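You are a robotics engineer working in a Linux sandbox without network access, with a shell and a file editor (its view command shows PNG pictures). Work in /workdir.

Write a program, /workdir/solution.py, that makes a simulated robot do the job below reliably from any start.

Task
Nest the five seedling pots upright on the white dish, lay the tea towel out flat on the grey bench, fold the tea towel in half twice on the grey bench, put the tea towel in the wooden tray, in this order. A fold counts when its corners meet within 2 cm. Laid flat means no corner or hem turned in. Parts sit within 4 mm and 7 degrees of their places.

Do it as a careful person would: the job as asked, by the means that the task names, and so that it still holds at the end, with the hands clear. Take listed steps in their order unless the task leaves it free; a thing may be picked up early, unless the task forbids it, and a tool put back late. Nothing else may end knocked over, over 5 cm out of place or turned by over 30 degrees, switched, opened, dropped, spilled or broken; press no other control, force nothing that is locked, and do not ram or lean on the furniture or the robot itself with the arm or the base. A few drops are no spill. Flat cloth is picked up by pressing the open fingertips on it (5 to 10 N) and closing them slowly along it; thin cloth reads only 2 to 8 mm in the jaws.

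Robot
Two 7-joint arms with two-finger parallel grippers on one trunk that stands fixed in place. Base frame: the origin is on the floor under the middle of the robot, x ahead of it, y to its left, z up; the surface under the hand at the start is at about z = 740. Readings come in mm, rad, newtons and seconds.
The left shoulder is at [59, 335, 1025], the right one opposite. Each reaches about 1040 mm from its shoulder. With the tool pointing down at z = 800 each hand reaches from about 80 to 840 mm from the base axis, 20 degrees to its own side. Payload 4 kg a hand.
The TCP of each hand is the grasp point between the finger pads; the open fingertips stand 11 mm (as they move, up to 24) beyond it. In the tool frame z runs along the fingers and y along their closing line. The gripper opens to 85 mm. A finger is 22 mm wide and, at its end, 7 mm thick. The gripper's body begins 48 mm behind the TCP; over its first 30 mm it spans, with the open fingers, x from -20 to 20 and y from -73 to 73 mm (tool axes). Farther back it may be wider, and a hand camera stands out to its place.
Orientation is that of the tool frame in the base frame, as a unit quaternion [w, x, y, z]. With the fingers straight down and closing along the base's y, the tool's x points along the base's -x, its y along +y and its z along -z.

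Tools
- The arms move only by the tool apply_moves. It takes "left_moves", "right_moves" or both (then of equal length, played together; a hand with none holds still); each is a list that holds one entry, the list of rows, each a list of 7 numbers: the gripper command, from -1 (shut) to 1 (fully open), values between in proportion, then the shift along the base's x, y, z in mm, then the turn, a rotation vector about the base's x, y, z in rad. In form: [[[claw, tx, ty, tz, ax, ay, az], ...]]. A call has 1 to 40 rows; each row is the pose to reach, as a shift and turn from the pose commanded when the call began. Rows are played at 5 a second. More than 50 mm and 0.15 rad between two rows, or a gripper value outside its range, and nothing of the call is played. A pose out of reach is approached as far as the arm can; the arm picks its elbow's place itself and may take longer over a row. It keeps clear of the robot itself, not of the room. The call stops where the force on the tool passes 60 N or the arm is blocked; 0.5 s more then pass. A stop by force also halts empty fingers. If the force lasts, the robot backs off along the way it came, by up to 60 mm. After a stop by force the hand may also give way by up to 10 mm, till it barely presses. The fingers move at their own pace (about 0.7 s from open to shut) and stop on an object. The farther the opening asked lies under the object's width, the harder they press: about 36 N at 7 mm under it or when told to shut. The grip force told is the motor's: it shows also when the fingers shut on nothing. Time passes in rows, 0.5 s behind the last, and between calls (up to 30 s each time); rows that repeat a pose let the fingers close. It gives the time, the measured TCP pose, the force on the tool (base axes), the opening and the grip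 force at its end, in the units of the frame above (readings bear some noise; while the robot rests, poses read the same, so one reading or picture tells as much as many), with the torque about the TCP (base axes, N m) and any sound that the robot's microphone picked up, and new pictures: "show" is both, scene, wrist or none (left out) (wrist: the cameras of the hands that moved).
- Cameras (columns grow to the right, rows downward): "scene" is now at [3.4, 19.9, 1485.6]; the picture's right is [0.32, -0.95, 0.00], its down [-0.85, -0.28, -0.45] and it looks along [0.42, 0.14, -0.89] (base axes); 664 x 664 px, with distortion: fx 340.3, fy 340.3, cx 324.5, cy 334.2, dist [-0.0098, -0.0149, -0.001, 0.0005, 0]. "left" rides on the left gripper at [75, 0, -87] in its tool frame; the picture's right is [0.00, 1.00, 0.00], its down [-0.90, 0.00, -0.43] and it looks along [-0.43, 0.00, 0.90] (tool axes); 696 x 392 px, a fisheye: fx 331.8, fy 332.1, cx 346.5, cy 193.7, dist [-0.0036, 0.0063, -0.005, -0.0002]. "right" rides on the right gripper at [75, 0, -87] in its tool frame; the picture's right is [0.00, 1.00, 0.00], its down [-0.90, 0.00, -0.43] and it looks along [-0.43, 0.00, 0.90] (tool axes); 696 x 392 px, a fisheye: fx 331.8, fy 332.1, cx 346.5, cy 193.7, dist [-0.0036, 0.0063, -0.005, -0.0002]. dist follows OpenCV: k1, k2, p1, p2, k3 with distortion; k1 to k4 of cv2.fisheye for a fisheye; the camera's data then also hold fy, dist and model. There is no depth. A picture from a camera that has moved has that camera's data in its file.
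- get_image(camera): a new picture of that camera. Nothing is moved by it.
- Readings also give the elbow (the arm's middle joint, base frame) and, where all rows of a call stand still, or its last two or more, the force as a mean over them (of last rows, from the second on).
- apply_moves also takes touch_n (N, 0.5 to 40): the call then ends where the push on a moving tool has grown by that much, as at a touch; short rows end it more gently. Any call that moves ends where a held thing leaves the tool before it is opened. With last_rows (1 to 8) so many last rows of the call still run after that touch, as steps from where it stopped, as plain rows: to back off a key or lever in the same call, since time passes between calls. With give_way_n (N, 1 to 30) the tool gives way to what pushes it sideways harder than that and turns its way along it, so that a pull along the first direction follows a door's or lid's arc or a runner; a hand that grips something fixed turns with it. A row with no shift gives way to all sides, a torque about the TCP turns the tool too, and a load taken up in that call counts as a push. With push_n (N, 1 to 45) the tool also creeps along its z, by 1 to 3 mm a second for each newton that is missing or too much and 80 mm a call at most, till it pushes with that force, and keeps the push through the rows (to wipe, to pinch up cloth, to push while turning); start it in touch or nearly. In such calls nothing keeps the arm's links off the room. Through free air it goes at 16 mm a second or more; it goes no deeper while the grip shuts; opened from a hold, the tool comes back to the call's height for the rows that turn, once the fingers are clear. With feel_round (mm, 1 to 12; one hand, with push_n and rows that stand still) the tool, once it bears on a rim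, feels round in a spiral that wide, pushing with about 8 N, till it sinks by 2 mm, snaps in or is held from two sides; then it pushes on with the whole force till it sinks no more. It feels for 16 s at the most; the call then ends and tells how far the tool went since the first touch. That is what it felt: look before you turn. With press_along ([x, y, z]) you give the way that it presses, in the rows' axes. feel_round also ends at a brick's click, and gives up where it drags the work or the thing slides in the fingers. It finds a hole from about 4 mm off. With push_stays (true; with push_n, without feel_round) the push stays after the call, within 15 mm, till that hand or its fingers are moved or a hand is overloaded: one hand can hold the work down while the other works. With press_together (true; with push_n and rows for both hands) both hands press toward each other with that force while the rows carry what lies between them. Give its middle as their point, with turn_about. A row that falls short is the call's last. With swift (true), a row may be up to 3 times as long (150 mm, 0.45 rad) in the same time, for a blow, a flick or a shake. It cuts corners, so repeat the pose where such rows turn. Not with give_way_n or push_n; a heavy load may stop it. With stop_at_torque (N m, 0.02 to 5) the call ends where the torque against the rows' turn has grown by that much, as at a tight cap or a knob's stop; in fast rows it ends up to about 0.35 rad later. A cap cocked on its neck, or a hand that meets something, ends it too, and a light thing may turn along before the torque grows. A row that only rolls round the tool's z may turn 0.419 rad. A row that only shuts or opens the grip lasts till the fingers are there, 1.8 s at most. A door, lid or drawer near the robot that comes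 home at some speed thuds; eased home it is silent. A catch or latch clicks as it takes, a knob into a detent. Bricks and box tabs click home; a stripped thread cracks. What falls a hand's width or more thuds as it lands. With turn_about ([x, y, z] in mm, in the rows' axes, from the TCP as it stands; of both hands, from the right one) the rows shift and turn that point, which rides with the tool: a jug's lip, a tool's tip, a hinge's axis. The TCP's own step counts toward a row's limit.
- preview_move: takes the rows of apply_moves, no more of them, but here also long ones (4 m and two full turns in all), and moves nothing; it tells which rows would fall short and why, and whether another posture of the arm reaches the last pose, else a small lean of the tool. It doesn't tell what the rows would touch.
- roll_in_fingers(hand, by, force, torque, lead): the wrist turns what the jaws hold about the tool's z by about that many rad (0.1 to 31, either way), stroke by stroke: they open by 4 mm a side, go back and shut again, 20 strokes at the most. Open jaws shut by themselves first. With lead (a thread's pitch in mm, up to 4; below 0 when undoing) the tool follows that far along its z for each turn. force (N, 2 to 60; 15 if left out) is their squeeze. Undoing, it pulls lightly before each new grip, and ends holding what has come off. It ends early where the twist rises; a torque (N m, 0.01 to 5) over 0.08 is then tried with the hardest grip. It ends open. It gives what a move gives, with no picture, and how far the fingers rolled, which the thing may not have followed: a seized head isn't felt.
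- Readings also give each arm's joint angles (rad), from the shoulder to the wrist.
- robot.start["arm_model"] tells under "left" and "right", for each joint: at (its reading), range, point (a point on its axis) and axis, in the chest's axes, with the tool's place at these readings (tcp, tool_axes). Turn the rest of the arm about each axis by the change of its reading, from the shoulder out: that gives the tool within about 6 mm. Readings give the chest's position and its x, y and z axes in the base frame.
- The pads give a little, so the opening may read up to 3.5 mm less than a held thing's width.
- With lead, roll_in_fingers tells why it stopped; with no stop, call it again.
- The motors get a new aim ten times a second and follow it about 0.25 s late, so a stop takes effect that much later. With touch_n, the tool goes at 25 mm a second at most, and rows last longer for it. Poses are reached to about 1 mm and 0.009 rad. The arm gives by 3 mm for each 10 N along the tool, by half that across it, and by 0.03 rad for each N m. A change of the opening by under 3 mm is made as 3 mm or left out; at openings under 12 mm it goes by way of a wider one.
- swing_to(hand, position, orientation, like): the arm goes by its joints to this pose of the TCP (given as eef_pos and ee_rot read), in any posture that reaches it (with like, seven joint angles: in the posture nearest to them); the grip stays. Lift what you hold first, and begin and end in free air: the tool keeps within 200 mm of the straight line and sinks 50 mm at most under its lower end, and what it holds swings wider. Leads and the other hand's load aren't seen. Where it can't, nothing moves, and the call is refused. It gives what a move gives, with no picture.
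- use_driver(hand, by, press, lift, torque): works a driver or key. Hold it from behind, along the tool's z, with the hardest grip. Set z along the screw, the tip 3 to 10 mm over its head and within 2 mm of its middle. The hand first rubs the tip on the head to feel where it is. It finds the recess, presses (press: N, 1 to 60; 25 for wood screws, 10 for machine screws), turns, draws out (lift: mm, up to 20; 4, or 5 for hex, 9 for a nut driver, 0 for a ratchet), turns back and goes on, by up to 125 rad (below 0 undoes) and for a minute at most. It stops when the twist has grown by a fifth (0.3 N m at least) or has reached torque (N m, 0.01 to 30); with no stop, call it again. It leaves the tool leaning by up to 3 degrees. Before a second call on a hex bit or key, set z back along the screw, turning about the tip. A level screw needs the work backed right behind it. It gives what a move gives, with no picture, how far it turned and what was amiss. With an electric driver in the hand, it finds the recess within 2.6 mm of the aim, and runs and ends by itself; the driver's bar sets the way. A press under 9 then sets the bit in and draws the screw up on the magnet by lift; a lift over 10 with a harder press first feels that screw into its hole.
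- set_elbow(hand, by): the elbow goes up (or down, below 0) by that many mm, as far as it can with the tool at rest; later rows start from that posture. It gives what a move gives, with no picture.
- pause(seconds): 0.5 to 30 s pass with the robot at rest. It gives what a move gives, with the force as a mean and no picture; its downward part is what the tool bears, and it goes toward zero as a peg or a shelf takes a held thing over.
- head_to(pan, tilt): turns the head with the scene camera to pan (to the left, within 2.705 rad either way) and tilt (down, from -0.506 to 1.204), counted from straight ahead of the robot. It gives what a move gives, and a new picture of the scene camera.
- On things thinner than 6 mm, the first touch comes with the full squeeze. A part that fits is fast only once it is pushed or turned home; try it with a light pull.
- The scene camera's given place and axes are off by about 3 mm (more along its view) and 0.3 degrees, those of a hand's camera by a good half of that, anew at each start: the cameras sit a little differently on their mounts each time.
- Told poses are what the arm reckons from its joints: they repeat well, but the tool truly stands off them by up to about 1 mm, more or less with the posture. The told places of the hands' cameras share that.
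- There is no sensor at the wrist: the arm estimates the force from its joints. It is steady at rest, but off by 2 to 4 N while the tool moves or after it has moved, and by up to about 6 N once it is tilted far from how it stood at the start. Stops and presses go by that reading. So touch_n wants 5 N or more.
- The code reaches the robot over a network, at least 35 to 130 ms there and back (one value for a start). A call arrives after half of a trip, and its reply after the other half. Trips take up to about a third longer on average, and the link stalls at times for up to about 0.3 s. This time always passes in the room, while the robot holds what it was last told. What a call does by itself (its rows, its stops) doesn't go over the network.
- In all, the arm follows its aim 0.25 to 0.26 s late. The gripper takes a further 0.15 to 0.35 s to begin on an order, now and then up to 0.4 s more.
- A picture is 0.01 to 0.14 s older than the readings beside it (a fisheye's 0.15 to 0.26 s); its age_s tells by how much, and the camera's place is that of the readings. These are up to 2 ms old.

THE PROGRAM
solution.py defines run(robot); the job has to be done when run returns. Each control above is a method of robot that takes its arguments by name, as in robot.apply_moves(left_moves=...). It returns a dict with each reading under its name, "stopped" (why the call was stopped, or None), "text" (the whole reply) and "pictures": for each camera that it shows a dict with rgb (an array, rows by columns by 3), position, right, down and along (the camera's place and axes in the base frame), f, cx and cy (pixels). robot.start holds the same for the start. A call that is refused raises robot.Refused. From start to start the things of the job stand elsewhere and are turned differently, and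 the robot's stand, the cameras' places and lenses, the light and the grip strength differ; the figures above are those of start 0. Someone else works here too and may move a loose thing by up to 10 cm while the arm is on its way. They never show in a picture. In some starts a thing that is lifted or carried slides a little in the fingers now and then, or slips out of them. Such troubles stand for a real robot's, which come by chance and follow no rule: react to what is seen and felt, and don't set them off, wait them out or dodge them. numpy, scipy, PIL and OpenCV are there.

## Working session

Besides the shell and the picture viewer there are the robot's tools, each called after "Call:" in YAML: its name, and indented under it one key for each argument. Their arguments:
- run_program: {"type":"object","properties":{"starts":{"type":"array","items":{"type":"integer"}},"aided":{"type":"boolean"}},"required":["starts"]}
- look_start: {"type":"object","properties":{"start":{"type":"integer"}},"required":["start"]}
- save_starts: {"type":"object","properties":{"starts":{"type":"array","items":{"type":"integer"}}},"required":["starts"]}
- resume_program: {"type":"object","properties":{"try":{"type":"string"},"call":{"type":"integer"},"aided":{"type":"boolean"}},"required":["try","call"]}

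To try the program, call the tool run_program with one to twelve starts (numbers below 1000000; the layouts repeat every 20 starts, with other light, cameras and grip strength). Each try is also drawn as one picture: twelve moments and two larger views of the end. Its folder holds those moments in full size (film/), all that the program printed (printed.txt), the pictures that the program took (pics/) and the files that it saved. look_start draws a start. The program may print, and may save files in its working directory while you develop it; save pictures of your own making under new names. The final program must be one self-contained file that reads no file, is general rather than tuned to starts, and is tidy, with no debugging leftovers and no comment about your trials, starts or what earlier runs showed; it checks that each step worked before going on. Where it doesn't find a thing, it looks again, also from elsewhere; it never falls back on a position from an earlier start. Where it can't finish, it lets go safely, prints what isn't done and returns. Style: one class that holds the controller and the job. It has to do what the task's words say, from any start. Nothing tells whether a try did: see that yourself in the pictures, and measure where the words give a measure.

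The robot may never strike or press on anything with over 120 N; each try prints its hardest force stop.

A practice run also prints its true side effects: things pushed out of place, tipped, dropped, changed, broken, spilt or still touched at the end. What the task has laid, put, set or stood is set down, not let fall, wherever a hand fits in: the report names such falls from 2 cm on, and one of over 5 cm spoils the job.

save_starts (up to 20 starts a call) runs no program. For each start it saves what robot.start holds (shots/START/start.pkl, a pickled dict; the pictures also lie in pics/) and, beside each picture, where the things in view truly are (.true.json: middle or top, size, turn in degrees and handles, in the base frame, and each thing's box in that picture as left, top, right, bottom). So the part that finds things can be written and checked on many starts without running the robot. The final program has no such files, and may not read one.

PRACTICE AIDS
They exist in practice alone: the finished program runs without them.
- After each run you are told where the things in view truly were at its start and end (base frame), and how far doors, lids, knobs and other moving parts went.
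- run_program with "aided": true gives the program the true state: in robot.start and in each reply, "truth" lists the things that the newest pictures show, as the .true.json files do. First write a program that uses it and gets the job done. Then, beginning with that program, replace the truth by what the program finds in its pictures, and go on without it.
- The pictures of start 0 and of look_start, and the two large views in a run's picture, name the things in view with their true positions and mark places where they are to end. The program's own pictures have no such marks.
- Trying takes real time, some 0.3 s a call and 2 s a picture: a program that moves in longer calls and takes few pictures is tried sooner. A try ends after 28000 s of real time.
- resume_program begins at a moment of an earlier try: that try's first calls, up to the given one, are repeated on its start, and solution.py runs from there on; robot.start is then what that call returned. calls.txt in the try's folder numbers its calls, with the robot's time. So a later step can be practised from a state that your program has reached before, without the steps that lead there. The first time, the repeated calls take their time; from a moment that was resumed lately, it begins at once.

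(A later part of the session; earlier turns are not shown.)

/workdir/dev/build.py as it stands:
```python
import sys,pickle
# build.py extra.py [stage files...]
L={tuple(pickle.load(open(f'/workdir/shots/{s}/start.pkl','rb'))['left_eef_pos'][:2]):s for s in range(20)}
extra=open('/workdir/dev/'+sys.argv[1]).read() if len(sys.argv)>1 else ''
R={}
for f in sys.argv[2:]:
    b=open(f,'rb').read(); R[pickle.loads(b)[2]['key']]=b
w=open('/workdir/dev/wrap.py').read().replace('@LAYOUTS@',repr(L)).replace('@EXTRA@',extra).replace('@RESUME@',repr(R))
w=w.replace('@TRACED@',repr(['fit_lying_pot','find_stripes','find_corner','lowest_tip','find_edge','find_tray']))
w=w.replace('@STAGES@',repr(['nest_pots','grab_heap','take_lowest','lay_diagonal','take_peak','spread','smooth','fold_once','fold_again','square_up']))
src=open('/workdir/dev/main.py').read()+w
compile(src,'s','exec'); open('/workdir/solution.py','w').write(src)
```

```bash
cd /workdir; wc -l dev/main.py dev/wrap.py dev/x16.py dev/dry.py dev/build.py; sed -n 1,420p dev/main.py
```

```text
 1215 dev/main.py
  121 dev/wrap.py
  106 dev/x16.py
  100 dev/dry.py
   12 dev/build.py
 1554 total
"""Nest the seedling pots on the dish, lay the tea towel flat, fold it twice and put it in the tray.

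Places and directions in a plane are complex numbers, x + iy in the base frame. A hand's pose is the
place and height of its shut fingertips, the bearing of its camera, its lean and its opening.
"""
import re
from collections import namedtuple
from contextlib import suppress

import cv2
import numpy as np
from scipy import ndimage, optimize
from scipy.spatial.transform import Rotation

HANDS = ("left", "right")
OTHER = {"left": "right", "right": "left"}
SIDE = {"left": 1, "right": -1}
INWARD = {"left": -np.pi / 2, "right": np.pi / 2}
SHOULDER = {"left": 59 + 335j, "right": 59 - 335j}
SHOULDER_Z = 1025.0
TIP = 24.0
WRIST = 334.0
REST = [-0.55, 0.4, 0.0, 1.5, 0.0, 1.3, 1.7]
BENCH = 740.0
FOOT = 540 + 0j

POT_RADIUS, POT_HEIGHT, POT_COLLAR, POT_PITCH, POTS = 29.0, 56.0, 17.0, 18.0, 5
POT_PARTS = (((8.5, 29.0), (-8.5, 29.0)), ((-8.5, 24.5), (-47.5, 17.0)))
LYING_TILT, LYING_COLLAR = 1.26, 30.0
DISH_RADIUS, DISH_HEIGHT, DISH_FLOOR = 37.0, 12.0, 4.0
LENGTH, WIDTH = 492.0, 340.0
FOLDED_LENGTH, FOLDED_WIDTH = 244.0, 166.0
TRAY_INSIDE = 223.0
PERIOD, BAND = 49.2, 13.0
PEAK = 2.18
TAIL = 20.0
SWAY = (0.17, 0.34, 0.17, 0, -0.24, 0, 0.12, 0, -0.05, 0)
HEM = {False: BAND / 2, True: PERIOD - BAND / 2}
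PATIENCE = 6500.0

Corner = namedtuple("Corner", "at axis white out")
Quarter = namedtuple("Quarter", "corner crease axis width fringe")


class Trouble(Exception):
    """A step did not work."""


def pose(at=np.nan, z=np.nan, yaw=np.nan, lean=np.nan, gap=np.nan):
    """A way point; what is left out stays as it is."""
    return np.array([at, z, yaw, lean, gap], complex)


def heading(angle):
    return np.exp(1j * angle)


def unit(vector):
    return vector / max(abs(vector), 1e-9)


def tilt(lean):
    return Rotation.from_rotvec([lean.imag, -lean.real, 0])


def tool_frame(way):
    """The TCP and the rotation of a pose."""
    turn = tilt(way[3]) * Rotation.from_euler("xz", [np.pi, way[2].real])
    return np.array([way[0].real, way[0].imag, way[1].real]) - turn.apply([0, 0, TIP]), turn


def grip(at, z, yaw, lean, beyond):
    """The pose whose fingertips reach so far beyond a point."""
    return pose(at + beyond * np.sin(abs(lean)) * unit(lean), z - beyond * np.cos(abs(lean)), yaw, lean)


def level(z):
    """The map from places to points of a level plane."""
    return lambda at: np.stack([at.real, at.imag, np.full(np.shape(at), float(z))], -1)


def upright(foot, along):
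    """The map from (length + i height) to points of an upright plane."""
    return lambda at: np.stack([foot.real + along.real * at.real, foot.imag + along.imag * at.real, at.imag], -1)


def grid(u0, u1, v0, v1, step):
    return np.arange(u0, u1 + 0.01, step)[:, None] + 1j * np.arange(v0, v1 + 0.01, step)


def project(pic, points):
    rel = points - pic["position"]
    x, y, z = rel @ pic["right"], rel @ pic["down"], rel @ pic["along"]
    k = pic["dist"]
    if pic["model"] == "fisheye":
        r = np.hypot(x, y) + 1e-9
        t = np.arctan2(r, z)
        scale = t * np.polyval([k[3], k[2], k[1], k[0], 1], t * t) / r
        u, v = x * scale, y * scale
    else:
        a, b = x / np.maximum(z, 1e-3), y / np.maximum(z, 1e-3)
        r2 = np.minimum(a * a + b * b, 2.5)
        scale = np.polyval([k[4], k[1], k[0], 1], r2)
        u = a * scale + 2 * k[2] * a * b + k[3] * (r2 + 2 * a * a)
        v = b * scale + k[2] * (r2 + 2 * b * b) + 2 * k[3] * a * b
    return np.clip(pic["f"] * u + pic["cx"], -9, 9999), np.clip(pic["fy"] * v + pic["cy"], -9, 9999)


def sample(pic, layer, points):
    """A layer of the picture at a 2-D array of points; NaN where they are out of view."""
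    u, v = project(pic, points)
    return cv2.remap(pic[layer], u.astype(np.float32), v.astype(np.float32), cv2.INTER_LINEAR, borderValue=np.nan)


def with_layers(pic):
    """Adds colour layers that are measured against the bench, so light and colour cast drop out."""
    pic = dict(pic, colour=cv2.GaussianBlur(np.asarray(pic["rgb"], np.float32), (0, 0), 0.6) + 4)
    seen = sample(pic, "colour", level(BENCH)(grid(220, 900, -400, 750, 12))).reshape(-1, 3)
    seen = seen[np.all(seen > 0, axis=1)]
    if len(seen) < 50:
        seen = pic["colour"].reshape(-1, 3)
    white = np.median(seen[seen.min(1) >= np.median(seen.min(1))], 0)
    red, green, blue = np.moveaxis(pic["colour"] / white, 2, 0).astype(np.float32)
    dark = np.maximum(red, blue) < 0.22
    pic["light"] = np.log((red + green + blue) / 3)
    pic["red"] = np.log(red / green)
    pic["yellow"] = np.log(green / blue)
    pic["blue"] = np.where(dark, np.nan, np.clip((1 - red / blue) / 0.55, 0, 1)).astype(np.float32)
    return pic


def descend(cost, start, step):
    simplex = start + np.vstack([np.zeros(len(start)), step * np.eye(len(start))])
    return optimize.minimize(cost, start, method="Nelder-Mead", options=dict(initial_simplex=simplex, xatol=0.2))


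def camera_place(pic):
    return complex(*pic["position"][:2])


def fit_rim(pic, layer, guess, z, radius, spread):
    """Fits a circle to where a layer falls off, on the side away from the camera.

    Gives its centre, the height at which it has the known radius, and the share of it that fits.
    """
    centre, size = guess, radius
    for reach in (8, 4):
        rays = unit(centre - camera_place(pic)) * heading(np.linspace(-spread, spread, 60))
        steps = size + np.arange(-reach, reach, 0.25)
        values = sample(pic, layer, level(z)(centre + rays[:, None] * steps))
        if layer == "red":
            values = np.minimum(values, 0.55)
        fall = -ndimage.gaussian_filter1d(np.nan_to_num(values, nan=9), 3, axis=1, order=1)
        edge = centre + rays * steps[fall.argmax(1)]
        fit = optimize.least_squares(lambda p: abs(edge - p[0] - 1j * p[1]) - p[2],
                                     [centre.real, centre.imag, size], loss="cauchy", f_scale=0.5)
        centre, size = complex(*fit.x[:2]), fit.x[2]
    scale = radius / size
    good = (abs(fit.fun) < 1.0) & (fall.max(1) > 0.003)
    return (camera_place(pic) + (centre - camera_place(pic)) * scale,
            pic["position"][2] + (z - pic["position"][2]) * scale, good.mean())


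def ring(inner, outer, step):
    half = step * np.ceil(outer / step)
    r = abs(grid(-half, half, -half, half, step))
    mask = ((r >= inner) & (r <= outer)).astype(np.float32)
    return mask / mask.sum()


def find_pots(pic, z):
    """Places of the pot rims that show at a height."""
    cells = grid(130, 900, -450, 900, 2.0)
    clay = (sample(pic, "red", level(z)(cells)) > 0.45).astype(np.float32)
    inside = cv2.filter2D(clay, -1, ring(0, POT_RADIUS - 2, 2.0))
    score = inside - 0.6 * cv2.filter2D(clay, -1, ring(POT_RADIUS + 1, POT_RADIUS + 7, 2.0))
    pots = []
    while score.max() > 0.55:
        pots.append(cells.flat[score.argmax()])
        score[abs(cells - pots[-1]) < 1.8 * POT_RADIUS] = 0
    return pots


def fit_fallen_pot(pic, guess):
    """Fits the outline of a pot that lies on its side or stands on its rim.

    Gives the middle of its collar and the bearing of its mouth, which is None if it points down.
    """
    clay, circle = pic["red"] > 0.25, heading(np.arange(20) * np.pi / 10)
    parts = [np.vstack([level(z)(radius * circle) for z, radius in part]) for part in POT_PARTS]

    def fit(at, mouth, slant, z):
        def misfit(p):
            drawn = np.zeros(clay.shape, np.uint8)
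            for part in parts:
                points = tilt(-slant * heading(p[2] / 30)).apply(part) + [p[0], p[1], z]
                cv2.fillConvexPoly(drawn, cv2.convexHull(np.c_[project(pic, points)].round().astype(np.int32)), 1)
            halo = cv2.dilate(drawn, np.ones((7, 7), np.uint8)) > drawn
            return (0.4 * clay[halo].sum() / max(halo.sum(), 1)) - clay[drawn > 0].sum() / max(drawn.sum(), 1)
        return descend(misfit, np.array([at.real, at.imag, 30 * mouth]), 8)

    lying = min((fit(guess + 12 * heading(mouth), mouth, LYING_TILT, BENCH + LYING_COLLAR)
                 for mouth in np.arange(8) * np.pi / 4), key=lambda result: result.fun)
    inverted = fit(guess, 0, np.pi, BENCH + POT_COLLAR / 2)
    best = min(lying, inverted, key=lambda result: result.fun)
    if best.fun > -0.8:
        raise Trouble("a pot does not show clearly")
    return complex(*best.x[:2]), best.x[2] / 30 if best is lying else None


def find_edge(pic, around):
    """How far ahead the bench begins."""
    cells = around.imag * 1j + grid(130, 260, -150, 150, 1.0)
    light = np.nan_to_num(sample(pic, "light", level(BENCH)(cells)))
    return np.median(cells.real[ndimage.gaussian_filter1d(light, 2, axis=0, order=1).argmax(0), 0])


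def find_tray(pic):
    """The tray's middle, its long axis, its length and its width, or None."""
    cells = grid(190, 900, -550, 750, 2.0)
    red, yellow = (sample(pic, layer, level(BENCH + 28)(cells)) for layer in ("red", "yellow"))
    wood = ndimage.binary_opening((red > 0.17) & (red < 0.5) & (yellow > 0.3) & (yellow < 1.0), np.ones((4, 4)))
    labels, _ = ndimage.label(wood)
    for k in np.argsort(-np.bincount(labels.ravel())[1:])[:3]:
        spots = cells[labels == k + 1]
        centre, size, angle = cv2.minAreaRect(np.c_[spots.real, spots.imag].astype(np.float32))
        if 200 < min(size) < 275 and 280 < max(size) < 350:
            axis = heading(np.radians(angle)) * (1 if size[0] > size[1] else 1j)
            return complex(*centre), axis * np.sign(axis.real), max(size), min(size)
    return None


def find_dish(pic, around, reach):
    """The best match for a colourless disc that is lighter than its surround all the way round."""
    cells = around + grid(-reach - 45, reach + 45, -reach - 45, reach + 45, 1.5)
    points = level(BENCH + DISH_HEIGHT)(cells)
    light = sample(pic, "light", points)
    plain = (abs(sample(pic, "red", points)) < 0.15) & (light > -0.8)
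    light = cv2.GaussianBlur(np.where(plain, light, np.nan), (0, 0), 0.8)
    steps = []
    for ray in heading(np.arange(24) * np.pi / 12):
        inner, outer = (ray * r / 1.5 for r in (DISH_RADIUS - 3, DISH_RADIUS + 3))
        steps.append(np.roll(light, (-round(inner.real), -round(inner.imag)), (0, 1))
                     - np.roll(light, (-round(outer.real), -round(outer.imag)), (0, 1)))
    score = np.clip(np.nan_to_num(steps), -0.1, 0.06).mean(0) / 0.06
    score[cv2.filter2D(plain.astype(np.float32), -1, ring(0, DISH_RADIUS - 4, 1.5)) < 0.9] = 0
    score[abs(cells - around) > reach] = 0
    return cells.flat[score.argmax()], score.max()


def stripe_depth(at, count, width):
    """How far inside the stripes a place is; the first stripe runs from 0 to i * width."""
    nearest = np.clip(np.round(at.real / PERIOD), 0, count - 1) * PERIOD
    return np.minimum(BAND / 2 - abs(at.real - nearest), abs(width) / 2 - abs(at.imag - width / 2))


def find_stripes(pic, plane, count, width, window, guess, reach, angles):
    """Fits the part of the stripe pattern inside a window.

    Gives the end of the first stripe, the direction across the stripes, and how well they fit (0 to 1).
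    """
    step = 3.0
    cells = grid(*window, step)
    middle = cells.mean()
    pattern = np.clip(stripe_depth(cells, count, width) / 2, -1, 1).astype(np.float32)
    reach = step * round(reach / step)
    wide = grid(window[0] - reach, window[1] + reach, window[2] - reach, window[3] + reach, step)
    best = (-np.inf,)
    for angle in angles:
        blue = np.nan_to_num(sample(pic, "blue", plane(guess + heading(angle) * (wide - middle))))
        _, score, _, (j, i) = cv2.minMaxLoc(cv2.matchTemplate(blue, pattern, cv2.TM_CCORR))
        if score > best[0]:
            best = score, guess + heading(angle) * (wide[i, j] - cells[0, 0]), angle
    cells = grid(*window, 1.5)
    depth = stripe_depth(cells, count, width)
    pattern = np.clip(depth / 2, -1, 1)
    arm = abs(cells[0, 0] - middle)

    def seen(p):
        return np.nan_to_num(sample(pic, "blue", plane(complex(p[0], p[1]) + heading(p[2] / arm) * (cells - middle))))

    fit = descend(lambda p: -(seen(p) * pattern).mean(), np.array([best[1].real, best[1].imag, best[2] * arm]), 3)
    blue = seen(fit.x) > 0.5
    quality = blue[depth > 2.5].mean() - blue[depth < -3].sum() / (depth > 0).sum()
    axis = heading(fit.x[2] / arm)
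    return complex(*fit.x[:2]) - axis * middle, axis, quality


def sharp_rise(profile):
    """The highest rise near the middle of a profile, over and above the slope beside it."""
    smooth = ndimage.uniform_filter1d(profile, 4)
    rise = smooth[6:] - smooth[:-6]
    return (rise[6:-6] - np.maximum(np.minimum(rise[:-12], rise[12:]), 0)).max()


def white_corner(pic, tip, axis, side):
    """Whether both edges of a white corner show at a place, and whether they run on right to its tip.

    They are compared with the long edge between the first two stripes.
    """
    cells = grid(-14, 80, -14, 66, 1.0)
    points = level(BENCH + 2)(tip + axis * (cells.real + 1j * side * cells.imag))
    light, red, yellow = (sample(pic, layer, points) for layer in ("light", "red", "yellow"))
    if not (light[16:43] > np.median(light[39:43]) - 0.45).all() or yellow[16:43].max() > 0.4:
        return False, False
    cloth = light + 2 * red + yellow
    least = np.fmax(0.01, np.array([0.3, 0.2]) * sharp_rise(cloth[69:94, :29].mean(0)))
    edges = sharp_rise(cloth[18:43, :29].mean(0)), sharp_rise(cloth[:29, 22:].mean(1))
    ends = sharp_rise(cloth[16:29, :29].mean(0)), sharp_rise(cloth[:29, 16:29].mean(1))
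    return all(edges > least) or min(ends) > 0.012 and sum(ends) > 0.05, sum(ends) > min(sum(edges) / 2, 0.04)


def find_corner(pic, guess, side, bearings, reach, span=60, least=0.6):
    """A corner of the towel: its place, its long edge's direction, whether its hem is white and its tip lies out."""
    window = (-51, span, *sorted((-30 * side, 70 * side)))
    end, axis, quality = find_stripes(pic, level(BENCH + 2), 2, side * WIDTH, window, guess, reach, bearings)
    if quality < least:
        raise Trouble("a corner of the towel does not show")
    white, out = map(bool, white_corner(pic, end - axis * HEM[True], axis, side))
    if not white:
        tip = level(BENCH + 2)(end + axis * grid(-3, 3, *sorted((2 * side, 11 * side)), 1.0))
        out = bool(sample(pic, "blue", tip).mean() > 0.18)
    return Corner(end - axis * HEM[white], axis, white, out)


def side_by_side(left, right, distance):
    """Whether two places lie across the bench from each other, about as far apart as they do on the flat towel."""
    return -70 < abs(left - right) - distance < 25 and abs(np.angle((left - right) / 1j)) < 0.5


def lies_flat(far, near):
    """Whether all four tips lie out, as far apart as the towel is wide and long, with one white hem and one blue."""
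    return (all(corner.out for hem in (far, near) for corner in hem.values())
            and all(abs(abs(hem["left"].at - hem["right"].at) - WIDTH) < 14 for hem in (far, near))
            and all(abs(abs(far[hand].at - near[hand].at) - LENGTH) < 12 for hand in HANDS)
            and far["left"].white == far["right"].white != near["left"].white == near["right"].white)


def stripe_reach(pic, z, start, out):
    """How far the stripes of any layer reach beyond a line, at the near and at the far end of the folded towel."""
    cells = grid(-10, FOLDED_LENGTH + 10, -45, 45, 1.0)
    blue = sample(pic, "blue", level(z)(start + cells.real + out * cells.imag)) > 0.5
    reach = np.where(ndimage.binary_opening(blue, np.ones((5, 1))), cells.imag + 0.5, -45).max(1)
    return np.array([reach[:80].max(), reach[-115:].max()])


def find_quarter(pic, middle, axis, white, z):
    """Measures the twice folded towel by the stripes of its top layer and of the layers that show beside it.

    Gives its top corner, the middle and the direction of its crease, the top layer's width at that corner,
    and how far the other layers stick out beyond that corner.
    """
    guess = middle + axis * (FOLDED_LENGTH / 2 - HEM[white] - 97.5)
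    end, back, quality = find_stripes(pic, level(z), 5, FOLDED_WIDTH, (-30, 225, -20, FOLDED_WIDTH + 20), guess, 21,
                                      np.angle(-axis) + np.arange(-4, 5) * 0.05)
    cells = grid(-HEM[white] - 35, 4 * PERIOD + 10, -50, 200, 1.0)
    blue = sample(pic, "blue", level(z)(end + back * cells)) > 0.5
    along, across = cells.real[:, 0] + HEM[white], cells.imag[0]
    stripes = [blue[abs(cells.real[:, 0] - k * PERIOD) <= 4].mean(0) > 0.4 for k in range(4)]
    if quality < 0.7 or min(stripe.sum() for stripe in stripes) < 100:
        raise Trouble("the towel's top layer is out of shape")
    edge = across[~stripes[0] & (across < 30)].max(initial=-50) + 0.5
    folds = np.array([across[stripe].max() + 0.5 for stripe in stripes])
    slope, fold = np.polyfit(HEM[white] + PERIOD * np.arange(4), folds, 1)
    beside = ndimage.binary_opening(blue, np.ones((5, 1)))[along < 70].any(0)
    beyond = ndimage.binary_opening(blue, np.ones((1, 4)))[:, across < 60].any(1)
    fringe = complex(max(-along[beyond].min(initial=0), 0), edge + 0.5 - across[beside].min(initial=edge))
    whole = not white or blue[(along > 5) & (along < 25)][:, (across > edge + 2) & (across < 50)].sum() < 30
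    corner = Corner(end + back * (1j * edge - HEM[white]), back, white, whole)
    crease = end + back * (FOLDED_LENGTH / 2 - HEM[white] + 1j * (fold + 2.5 + slope * FOLDED_LENGTH / 2))
    return Quarter(corner, crease, -back * heading(np.clip(slope, -0.1, 0.1)), folds[0] - edge, fringe)


def corners_meet(quarter):
    """Whether the lower layers end close to the top corner: none sticks out far, and none can hide far under it."""
    return quarter.corner.out and abs(quarter.fringe) <= 15 and quarter.width <= WIDTH / 2 + 2


def hanging_outline(before, after, plane, cells):
    """For each column of an upright plane, how far down the cloth has come between two pictures."""
    points = plane(cells)
    old, new = (np.sqrt(np.exp(sample(pic, "light", points))) * 2 for pic in (before, after))
    plain = [(sample(pic, "red", points) < 0.2) & (sample(pic, "yellow", points) < 0.35) for pic in (before, after)]
    blue = sample(after, "blue", points) > 0.5
    change = new - old * np.nanmedian(new / old)
    sharp, busy = (np.nan_to_num(ndimage.gaussian_gradient_magnitude(layer, 1.2)) for layer in (change, old))
    sharp = (sharp > max(0.008, 3.5 * np.median(sharp)) + 0.2 * busy) & ndimage.binary_erosion(plain[1], iterations=4)
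    cloth = ndimage.binary_opening(sharp | plain[1] & (abs(change) > 0.2) | blue, np.ones((2, 2)))
    labels, _ = ndimage.label(ndimage.binary_dilation(cloth, iterations=2))
    joined = np.bincount(labels.ravel(), (blue | cloth & (cells.imag > cells.imag.max() - 45)).ravel()) > 30
    return np.where(joined[labels] & cloth, cells.imag + 3, np.inf).min(1)


def lowest_tip(outlines, heights, eye, plane, cells):
    """The lowest tip of a cloth that was seen at three heights, or None; a nearer tip seems to sink faster."""
    across, last = cells.real[:, 0], outlines[-1]
    tips = []
    for k in np.flatnonzero((last == ndimage.minimum_filter1d(last, 31)) & (last < last.min() + 40)):
        column = across[(abs(across - across[k]) < 15) & (last < last[k] + 3)].mean()
        seen = np.array([outline[abs(across - column) < 9].min() for outline in outlines])
        if np.isfinite(seen).all() and abs(seen[0] + seen[2] - 2 * seen[1]) < 7:
            depth = (heights[0] - heights[2]) / max(seen[0] - seen[2], 1)
            if 0.45 < depth < 1.6:
                tips.append(eye + depth * (plane(np.array(column + 1j * seen[2])) - eye))
    return min(tips, key=lambda tip: tip[2], default=None)


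class Job:
    def __init__(self, robot):
        self.robot = robot
        self.now = robot.start
        self.yaw = {hand: np.pi for hand in HANDS}
        self.gap = {hand: 85.0 for hand in HANDS}
        self.nested = 0
        self.skew = 0
        self.folded = False

    # Moving and looking

    def state(self, hand):
```

```bash
cd /workdir; sed -n 420,820p dev/main.py
```

```text
    def state(self, hand):
        w, x, y, z = self.now[hand + "_ee_rot"]
        turn = Rotation.from_quat([x, y, z, w])
        axis = turn.apply([0, 0, 1])
        tip = np.array(self.now[hand + "_eef_pos"]) + TIP * axis
        lean = unit(complex(*axis[:2])) * np.arccos(np.clip(-axis[2], -1, 1))
        side = complex(*(tilt(lean).inv() * turn).apply([1, 0, 0])[:2])
        self.yaw[hand] += np.angle(side / heading(self.yaw[hand]))
        return pose(complex(*tip[:2]), tip[2], self.yaw[hand], lean, self.gap[hand])

    def place(self, hand):
        return self.state(hand)[0]

    def height(self, hand):
        return self.state(hand)[1].real

    def opening(self, hand):
        return self.now[hand + "_finger_gap"]

    def move(self, ways, step=44.0, hold=0, **options):
        """Takes the hands together through their way points; False where the robot stopped early."""
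        goals, legs = {hand: self.state(hand) for hand in ways}, []
        for k in range(max(map(len, ways.values()))):
            points = {hand: way[min(k, len(way) - 1)] for hand, way in ways.items()}
            goals = {hand: np.where(np.isnan(points[hand]), goals[hand], points[hand]) for hand in ways}
            legs.append(goals)
        while legs:
            rows = [{hand: self.state(hand) for hand in ways}]
            while legs and len(rows) <= 34:
                here, there = rows[-1], legs[0]
                change = [abs(there[hand] - here[hand]) for hand in ways]
                count = int(np.ceil(max(max(np.hypot(c[0], c[1]) / step, (c[2] + c[3]) / 0.14, 1) for c in change)))
                fits = min(count, 35 - len(rows))
                rows += [{hand: here[hand] + (there[hand] - here[hand]) * (k + 1) / count for hand in ways}
                         for k in range(fits)]
                if fits == count:
                    legs.pop(0)
            if not self.play(rows + ([] if legs else rows[-1:] * hold), options):
                return False
            if legs and self.miss(rows[-1]) > 40:
                raise Trouble("a pose is out of reach")
        if not options and self.miss(goals) > 25:
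            raise Trouble("a pose is out of reach")
        return True

    def play(self, rows, options):
        moves = {}
        for hand in rows[0]:
            start, facing = tool_frame(rows[0][hand])
            lines = []
            for row in rows[1:]:
                tcp, turn = tool_frame(row[hand])
                claw = np.clip(row[hand][4].real / 42.5 - 1, -1, 1)
                lines.append([float(x) for x in (claw, *(tcp - start), *(turn * facing.inv()).as_rotvec())])
            moves[hand + "_moves"] = [lines]
        try:
            self.now = self.robot.apply_moves(**moves, **options)
        except self.robot.Refused as refusal:
            raise Trouble(f"a move was refused: {refusal}") from refusal
        for hand, last in rows[-1].items():
            self.gap[hand] = last[4].real
            self.yaw[hand] = (self.yaw[hand] + last[2].real) / 2
        stopped = self.now["stopped"] or ""
        if "left the tool" in stopped:
            rest = rows[min(int(re.search(r"\d+", stopped + "1").group()), len(rows) - 1):]
            return self.move({hand: [row[hand] for row in rest] for hand in rows[0]}, **options)
        return not stopped

    def miss(self, goals):
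        return max(np.hypot(*abs(self.state(hand) - goal)[:2]) for hand, goal in goals.items())

    def go(self, hand, *way, **options):
        return self.move({hand: way}, **options)

    def travel(self, ways, **options):
        """A move that nothing should stop."""
        if not self.move(ways, **options):
            raise Trouble(self.now["stopped"])

    def look(self, camera):
        return with_layers(self.robot.get_image(camera=camera)["pictures"][camera])

    def lean_for(self, hand, at, z, toward, lean=0):
        """Adds to a lean the least in one direction with which a hand reaches a place."""
        for angle in sorted(np.arange(-10, 20) * 0.05, key=abs):
            total = lean + angle * toward
            wrist = at - WRIST * np.sin(abs(total)) * unit(total) - SHOULDER[hand]
            if 262 < np.hypot(abs(wrist), z + WRIST * np.cos(abs(total)) - SHOULDER_Z) < 700:
                return total
        raise Trouble("a place is out of reach")

    def over(self, hand, at, z, yaw, gap=np.nan, lean=0):
        """A pose that leans as far as the reach needs, if possible so that its closing line stays level."""
        with suppress(Trouble):
            return pose(at, z, yaw, self.lean_for(hand, at, z, heading(yaw), lean), gap)
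        return self.reaching(hand, at, z, yaw, lean, gap)

    def reaching(self, hand, at, z, yaw, lean, gap=np.nan):
        """A pose that leans further, in line with the arm, where the reach needs it."""
        return pose(at, z, yaw, self.lean_for(hand, at, z, unit(at - SHOULDER[hand]), lean), gap)

    def rise(self, hand, z):
        return pose(z=max(z, self.height(hand)))

    def twisted(self, hand):
        joints = self.now[hand + "_joint angles"]
        return joints[1] < -0.15 or abs(joints[2]) > 1.1 or joints[5] < 0

    def swing(self, hand, like):
        with suppress(self.robot.Refused):
            self.now = self.robot.swing_to(hand=hand, position=self.now[hand + "_eef_pos"],
                                           orientation=self.now[hand + "_ee_rot"], like=like)

    def unwind(self, hand, twist=0.0):
        """Turns a nearly upright upper arm back about its own axis; the hand stays where it is."""
        joints = self.now[hand + "_joint angles"]
        if abs(joints[2] - twist) > 0.4:
            self.swing(hand, [float(np.angle(heading(joints[0] - joints[2] + twist))), abs(joints[1]), twist, *joints[3:]])

    def park(self, *hands):
        try:
            self.travel({hand: [self.rise(hand, 930), pose(450 + 560j * SIDE[hand], 1000, -1.2 * SIDE[hand], 0, 85)]
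                         for hand in hands})
        finally:
            for hand in filter(self.twisted, hands):
                self.swing(hand, REST)

    def locate_tray(self):
        for pan, nod in ((0.1, 1.0), (-0.25, 1.1), (0.4, 0.9)):
            self.now = self.robot.head_to(pan=pan, tilt=nod)
            self.tray = find_tray(self.look("scene"))
            if self.tray:
                return
        for at in (450 - 250j, 450 + 0j):
            self.travel({"right": [self.over("right", at, 1080, INWARD["right"], 85)]}, hold=1)
            self.tray = find_tray(self.look("right"))
            self.park("right")
            if self.tray:
                return
        raise Trouble("the tray does not show")

    # The pots

    def stack_top(self, count):
        return BENCH + DISH_FLOOR + POT_HEIGHT + POT_PITCH * (count - 1)

    def rim(self, pic, layer, guess, z, radius, spread):
        """Fits a rim in a picture of the left hand, allowing for how its camera sits."""
        centre, z, share = fit_rim(pic, layer, guess, z, radius, spread)
        return centre - self.skew * heading(self.yaw["left"]), z, share

    def overview(self, around):
        self.travel({"left": [self.rise("left", 900), self.over("left", around - 20j, 1050, -np.pi / 2, 85)]}, hold=1)
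        return self.look("left")

    def locate_dish(self):
        """Finds the dish from two opposite sides, which also shows how far off the camera sits."""
        self.now = self.robot.head_to(pan=0.25, tilt=1.0)
        pots = find_pots(self.look("scene"), BENCH + POT_HEIGHT)
        around = np.mean(pots) if pots else 450 + 450j
        for shift in (80, 100 - 120j, 100 + 120j, -60):
            pic = self.overview(around + shift)
            self.dish, score = find_dish(pic, around, 300)
            if score > 0.7:
                break
        else:
            raise Trouble("the dish does not show")
        self.edge = find_edge(pic, camera_place(pic))
        self.skew, seen = 0, []
        for yaw in (-np.pi / 2, np.pi / 2):
            self.travel({"left": [pose(self.dish - 50 * heading(yaw), 850, yaw, 0)]}, hold=2)
            pic = self.look("left")
            self.dish, _ = find_dish(pic, self.dish, 110)
            seen.append(self.rim(pic, "light", self.dish, BENCH + DISH_HEIGHT, DISH_RADIUS, 2.6)[0])
        if abs(seen[1] - seen[0]) < 12:
            self.dish, self.skew = np.mean(seen), (seen[1] - seen[0]) / 2j

    def locate_stack(self, pic):
        """Follows the dish if it has been moved, and counts the pots on it by the height of the top rim."""
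        if self.nested:
            top = self.stack_top(self.nested)
            fits = [self.rim(pic, "red", pot, top, POT_RADIUS, 2.2) for pot in find_pots(pic, top) if abs(pot - self.dish) < 110]
            fits = [fit for fit in fits if fit[2] > 0.6 and fit[1] < self.height("left") - 10]
            if not fits:
                raise Trouble("the stack does not show")
            centre, z, _ = min(fits, key=lambda fit: abs(fit[0] - self.dish) + 3 * abs(fit[1] - top))
            self.nested = int(np.clip(round((z - self.stack_top(0)) / POT_PITCH), 1, POTS))
        else:
            centre, score = find_dish(pic, self.dish, 110)
            if score < 0.6:
                raise Trouble("the dish does not show")
            centre = self.rim(pic, "light", centre, BENCH + DISH_HEIGHT, DISH_RADIUS, 2.6)[0]
        if abs(centre - self.dish) > 6:
            self.dish = centre

    def loose_pots(self, pic):
        """The pots that a picture shows beside the stack, the nearest to it first."""
        rim, top = BENCH + POT_HEIGHT, self.stack_top(self.nested)
        stack = self.dish + (self.dish - camera_place(pic)) * (top - rim) / (pic["position"][2] - top)
        pots = [pot for pot in find_pots(pic, rim) if min(abs(pot - self.dish), abs(pot - stack)) > 55]
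        return sorted(pots, key=lambda pot: abs(pot - self.dish))

    def survey_stack(self):
        if self.nested:
            z, yaw = self.stack_top(POTS) + 50, -np.pi / 2
            self.travel({"left": [self.rise("left", z), pose(self.dish - 55 * heading(yaw), z, yaw, 0, 85)]}, hold=1)
            with suppress(Trouble):
                return self.locate_stack(self.look("left"))
            with suppress(Trouble):
                return self.locate_stack(self.overview(self.dish - 50j))
        self.locate_dish()
        self.nested = 0

    def nest_pots(self):
        pots = []
        for attempt in range(6 * POTS):
            try:
                if not pots or self.nested == POTS:
                    self.survey_stack()
                    if self.nested == POTS:
                        return
                    around = self.dish - 70 + 20j + (attempt > 0) * 90 * heading(2.4 * attempt)
                    pots = self.loose_pots(self.overview(around)) or self.loose_pots(self.look("scene"))
                if pots:
                    self.set_pot(*self.take_pot(pots.pop(0), pots))
            except Trouble as trouble:
                print("Trying a pot again:", trouble)
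                pots = []
                if self.twisted("left"):
                    self.withdraw("left")
        raise Trouble("not all pots could be nested")

    def take_pot(self, pot, others):
        others = np.array([*others, self.dish])

        def room(yaw):
            fingers = pot + heading(yaw) * np.array([11 + 48j, -11 + 48j, 11 - 48j, -11 - 48j])
            return min(abs(fingers[:, None] - others).min(), POT_RADIUS + 22) - abs(yaw)

        yaw = max(np.linspace(-np.pi / 2, np.pi / 2, 13), key=room)
        rim = BENCH + POT_HEIGHT
        clear = max(rim, self.stack_top(self.nested)) + 25
        self.travel({"left": [self.rise("left", clear), self.over("left", pot, clear, yaw, 74), pose(z=rim + 35)]}, hold=1)
        pic = self.look("left")
        near = [seen for seen in find_pots(pic, rim) if abs(seen - pot) < 25]
        if not near:
            raise Trouble("the pot has moved")
        pot, z, share = self.rim(pic, "red", near[0], rim, POT_RADIUS, 1.8)
        if share < 0.6 or abs(z - rim) > 12:
            self.right_pot(*fit_fallen_pot(pic, near[0]), others)
            raise Trouble("the pot was not upright")
        self.travel({"left": [self.over("left", pot, rim + 8, yaw)]})
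        self.go("left", pose(pot, rim - 17), step=5, touch_n=8)
        if self.height("left") < rim - 12:
            self.go("left", pose(gap=52))
        if not self.has_pot():
            self.go("left", pose(gap=74))
            raise Trouble("the pot was missed")
        return pot, yaw

    def clearance(self, at, yaw, lean):
        """How far the body and the camera of the left hand keep from the stack, its fingertips being at a place."""
        stack = (self.dish - at + 100 * lean) / heading(yaw)
        return abs(stack - np.clip(stack.real, 0, 75) - 1j * np.clip(stack.imag, -45, 45)) - 30 - POT_RADIUS

    def plan_righting(self, collar, mouth):
        """The yaw and lean in which to take a fallen pot, and how far to tip it then.

        Only a hand that leans over the mouth can tip it. Where that is out of reach, the pot is first laid better.
        """
        bearing = np.angle(collar - SHOULDER["left"])
        if mouth is None:
            grips = [(turn, -0.4, LYING_TILT) for turn in (0, 0.7, -0.7, 1.4, -1.4)]
        else:
            turn = np.angle(heading(mouth - bearing))
            grips = [(turn, -0.4, LYING_TILT), *((t, 0, 0) for t in sorted((turn, turn - np.pi * np.sign(turn)), key=abs))]
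        plans = []
        for turn, lean, tip in grips:
            yaw = bearing + turn
            lean = self.over("left", collar, BENCH + 20, yaw, lean=lean * heading(yaw))[3]
            if abs(turn) < (1.5 if tip else 2.4) and (lean / heading(yaw)).real + tip < 1.35:
                plans.append((yaw, lean, tip))
        return max(plans or [(yaw, lean, 0)], key=lambda plan: min(self.clearance(collar, *plan[:2]), 0))

    def right_pot(self, collar, mouth, others):
        """Takes a fallen pot by its collar and sets it on a free spot, one step nearer to upright."""
        yaw, lean, tip = self.plan_righting(collar, mouth)
        z = BENCH + (POT_COLLAR + 1 if mouth is None else LYING_COLLAR)
        clear = max(self.stack_top(self.nested), BENCH + POT_HEIGHT) + 55
        self.travel({"left": [self.rise("left", clear), grip(collar, clear + 10, yaw, lean, -45), pose(gap=78),
                              grip(collar, z, yaw, lean, -45)]})
        self.go("left", grip(collar, z, yaw, lean, 12), step=5, touch_n=10)
        self.go("left", pose(gap=52))
        if not self.has_pot():
            self.go("left", pose(gap=78))
            raise Trouble("a fallen pot was missed")
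        spot = max(self.dish + np.array([110 + 120j, 190 + 60j]), key=lambda spot: min(abs(spot - others).min(), 90))
        turned = -0.6 + (np.pi if mouth is not None and np.cos(mouth - yaw) < 0 else 0)
        lean *= heading(turned - yaw)
        carried, tipped = (self.over("left", spot, clear, turned, lean=lean + more * heading(turned))[3] for more in (0, tip))
        self.travel({"left": [pose(z=clear), grip(spot, clear + 12, turned, carried, 12),
                              *(grip(spot, z, turned, tipped, 12) for z in (clear, BENCH + POT_HEIGHT + 6))]})
        self.go("left", pose(z=self.height("left") - 40), step=3, touch_n=5)
        self.go("left", pose(gap=76))
        self.travel({"left": [grip(self.place("left"), self.height("left"), turned, tipped, -60), pose(z=clear)]}, step=25)

    def has_pot(self):
        return 54.5 < self.opening("left") < 62

    def set_pot(self, source, yaw):
        """Nests the held pot; it goes back where it came from if the stack is not found."""
        carry = max(self.stack_top(self.nested), BENCH + POT_HEIGHT) + POT_HEIGHT - 3
        self.travel({"left": [pose(z=carry), pose(self.dish - 55 * heading(yaw), carry, yaw, 0)]}, hold=1)
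        if not self.has_pot():
            raise Trouble("the pot slipped out")
        try:
            self.locate_stack(self.look("left"))
        except Trouble:
            self.lower_pot(source, BENCH + POT_HEIGHT, yaw)
            raise
        self.lower_pot(self.dish, self.stack_top(self.nested + 1), yaw)
        self.nested += 1

    def lower_pot(self, at, rim, yaw):
        self.travel({"left": [self.over("left", at, self.height("left"), yaw)]})
        self.go("left", self.over("left", at, rim - 21, yaw), step=5, touch_n=5)
        self.go("left", pose(gap=72))
        self.travel({"left": [pose(z=rim + 28)]})

    # Holding cloth

    def press(self, spots, gap, push=9.0, layers=1):
        """Presses the fingertips on the cloth; spots holds a place, a yaw and a lean for each hand."""
        if "left" in spots and self.clearance(*spots["left"]) < 0:
            raise Trouble("the towel lies too close to the pots")
        touch = np.interp(gap, [0, 30, 45, 60, 85], [1.5, 1, -0.5, -3.7, -12]) + BENCH + 2.5 * layers
        self.travel({hand: [self.over(hand, at, touch + z, yaw, gap, lean) for z in (45, 5)]
                     for hand, (at, yaw, lean) in spots.items()})
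        self.bear_down(spots, push)

    def bear_down(self, hands, push):
        for _ in range(4):
            self.move({hand: [pose()] for hand in hands}, hold=2, push_n=push)
            if all(self.now[hand + "_contact_force"][2] > push - 3 for hand in hands):
                return

    def pinch(self, spots, gap, push=9.0, layers=1):
        self.press(spots, gap, push, layers)
        self.move({hand: [pose(gap=0)] for hand in spots}, push_n=push)

    def holds(self, hand):
        return self.opening(hand) > 1.1

    def carry(self, ways, **options):
        self.travel(ways, **options)
        if not all(map(self.holds, ways)):
            raise Trouble("the towel slipped out")

    def pair(self, middle, half, z, lean=0, slope=0, shy=0):
        """Poses of both hands side by side, their cameras toward each other; the left one may shy from the pots."""
        step, rise = 1j * half * np.cos(slope), half * np.sin(slope)
        return [self.reaching("left", middle + step, z + rise, INWARD["left"], lean + 1j * shy),
                self.reaching("right", middle - step, z - rise, INWARD["right"], lean)]

    def carry_pairs(self, pairs, **options):
        self.carry(dict(zip(HANDS, zip(*pairs))), **options)

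    # Laying the towel flat

    def grab_heap(self):
        """Pinches the towel with the left hand; a folded one by one layer if possible, so that it falls open."""
        cells = grid(self.edge, 760, -450, 700, 3.0)
        for pan, nod in ((0.1, 1.0), (0.6, 1.1), (-0.4, 1.1)):
            self.now = self.robot.head_to(pan=pan, tilt=nod)
            spots = cells[sample(self.look("scene"), "blue", level(BENCH + 20)(cells)) > 0.5]
            if len(spots) > 20:
                break
        else:
            raise Trouble("the towel does not show")
        for shift, gap in ((0, 34), (-25 + 25j, 34), (0, 60))[0 if self.folded else 2:]:
            at = spots[abs(spots - spots.mean() - shift).argmin()]
            *above, low = (self.over("left", at, z, -np.pi / 4, gap)
                           for z in (min(self.height("left"), 930), 830, BENCH - 8))
            self.travel({"left": above})
            self.go("left", low, step=5, touch_n=5)
            self.move({"left": [pose(gap=0)]}, push_n=7)
            if gap == 60 or 1.8 <= self.opening("left") < 3.1:
                return
            self.go("left", pose(z=self.height("left") + 12), pose(gap=gap), pose(z=830), hold=1)

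    def lift(self, hand):
        """Lifts the towel, away from the robot and from the pots."""
        at = complex(max(self.place(hand).real, 400), min(self.place(hand).imag, self.dish.imag - 190))
        self.carry({hand: [pose(at, 950), pose(z=1150, lean=0.7 * unit(at - SHOULDER[hand]))]}, step=35)

    def aloft(self, holder, z, bearing=1.2):
        yaw = -bearing * SIDE[holder]
        return pose(FOOT, z, yaw, 1.5 * heading(yaw))

    def hoist(self, holder, z, bearing=1.2):
        self.carry({holder: [self.aloft(holder, z, bearing)]}, step=35)
```

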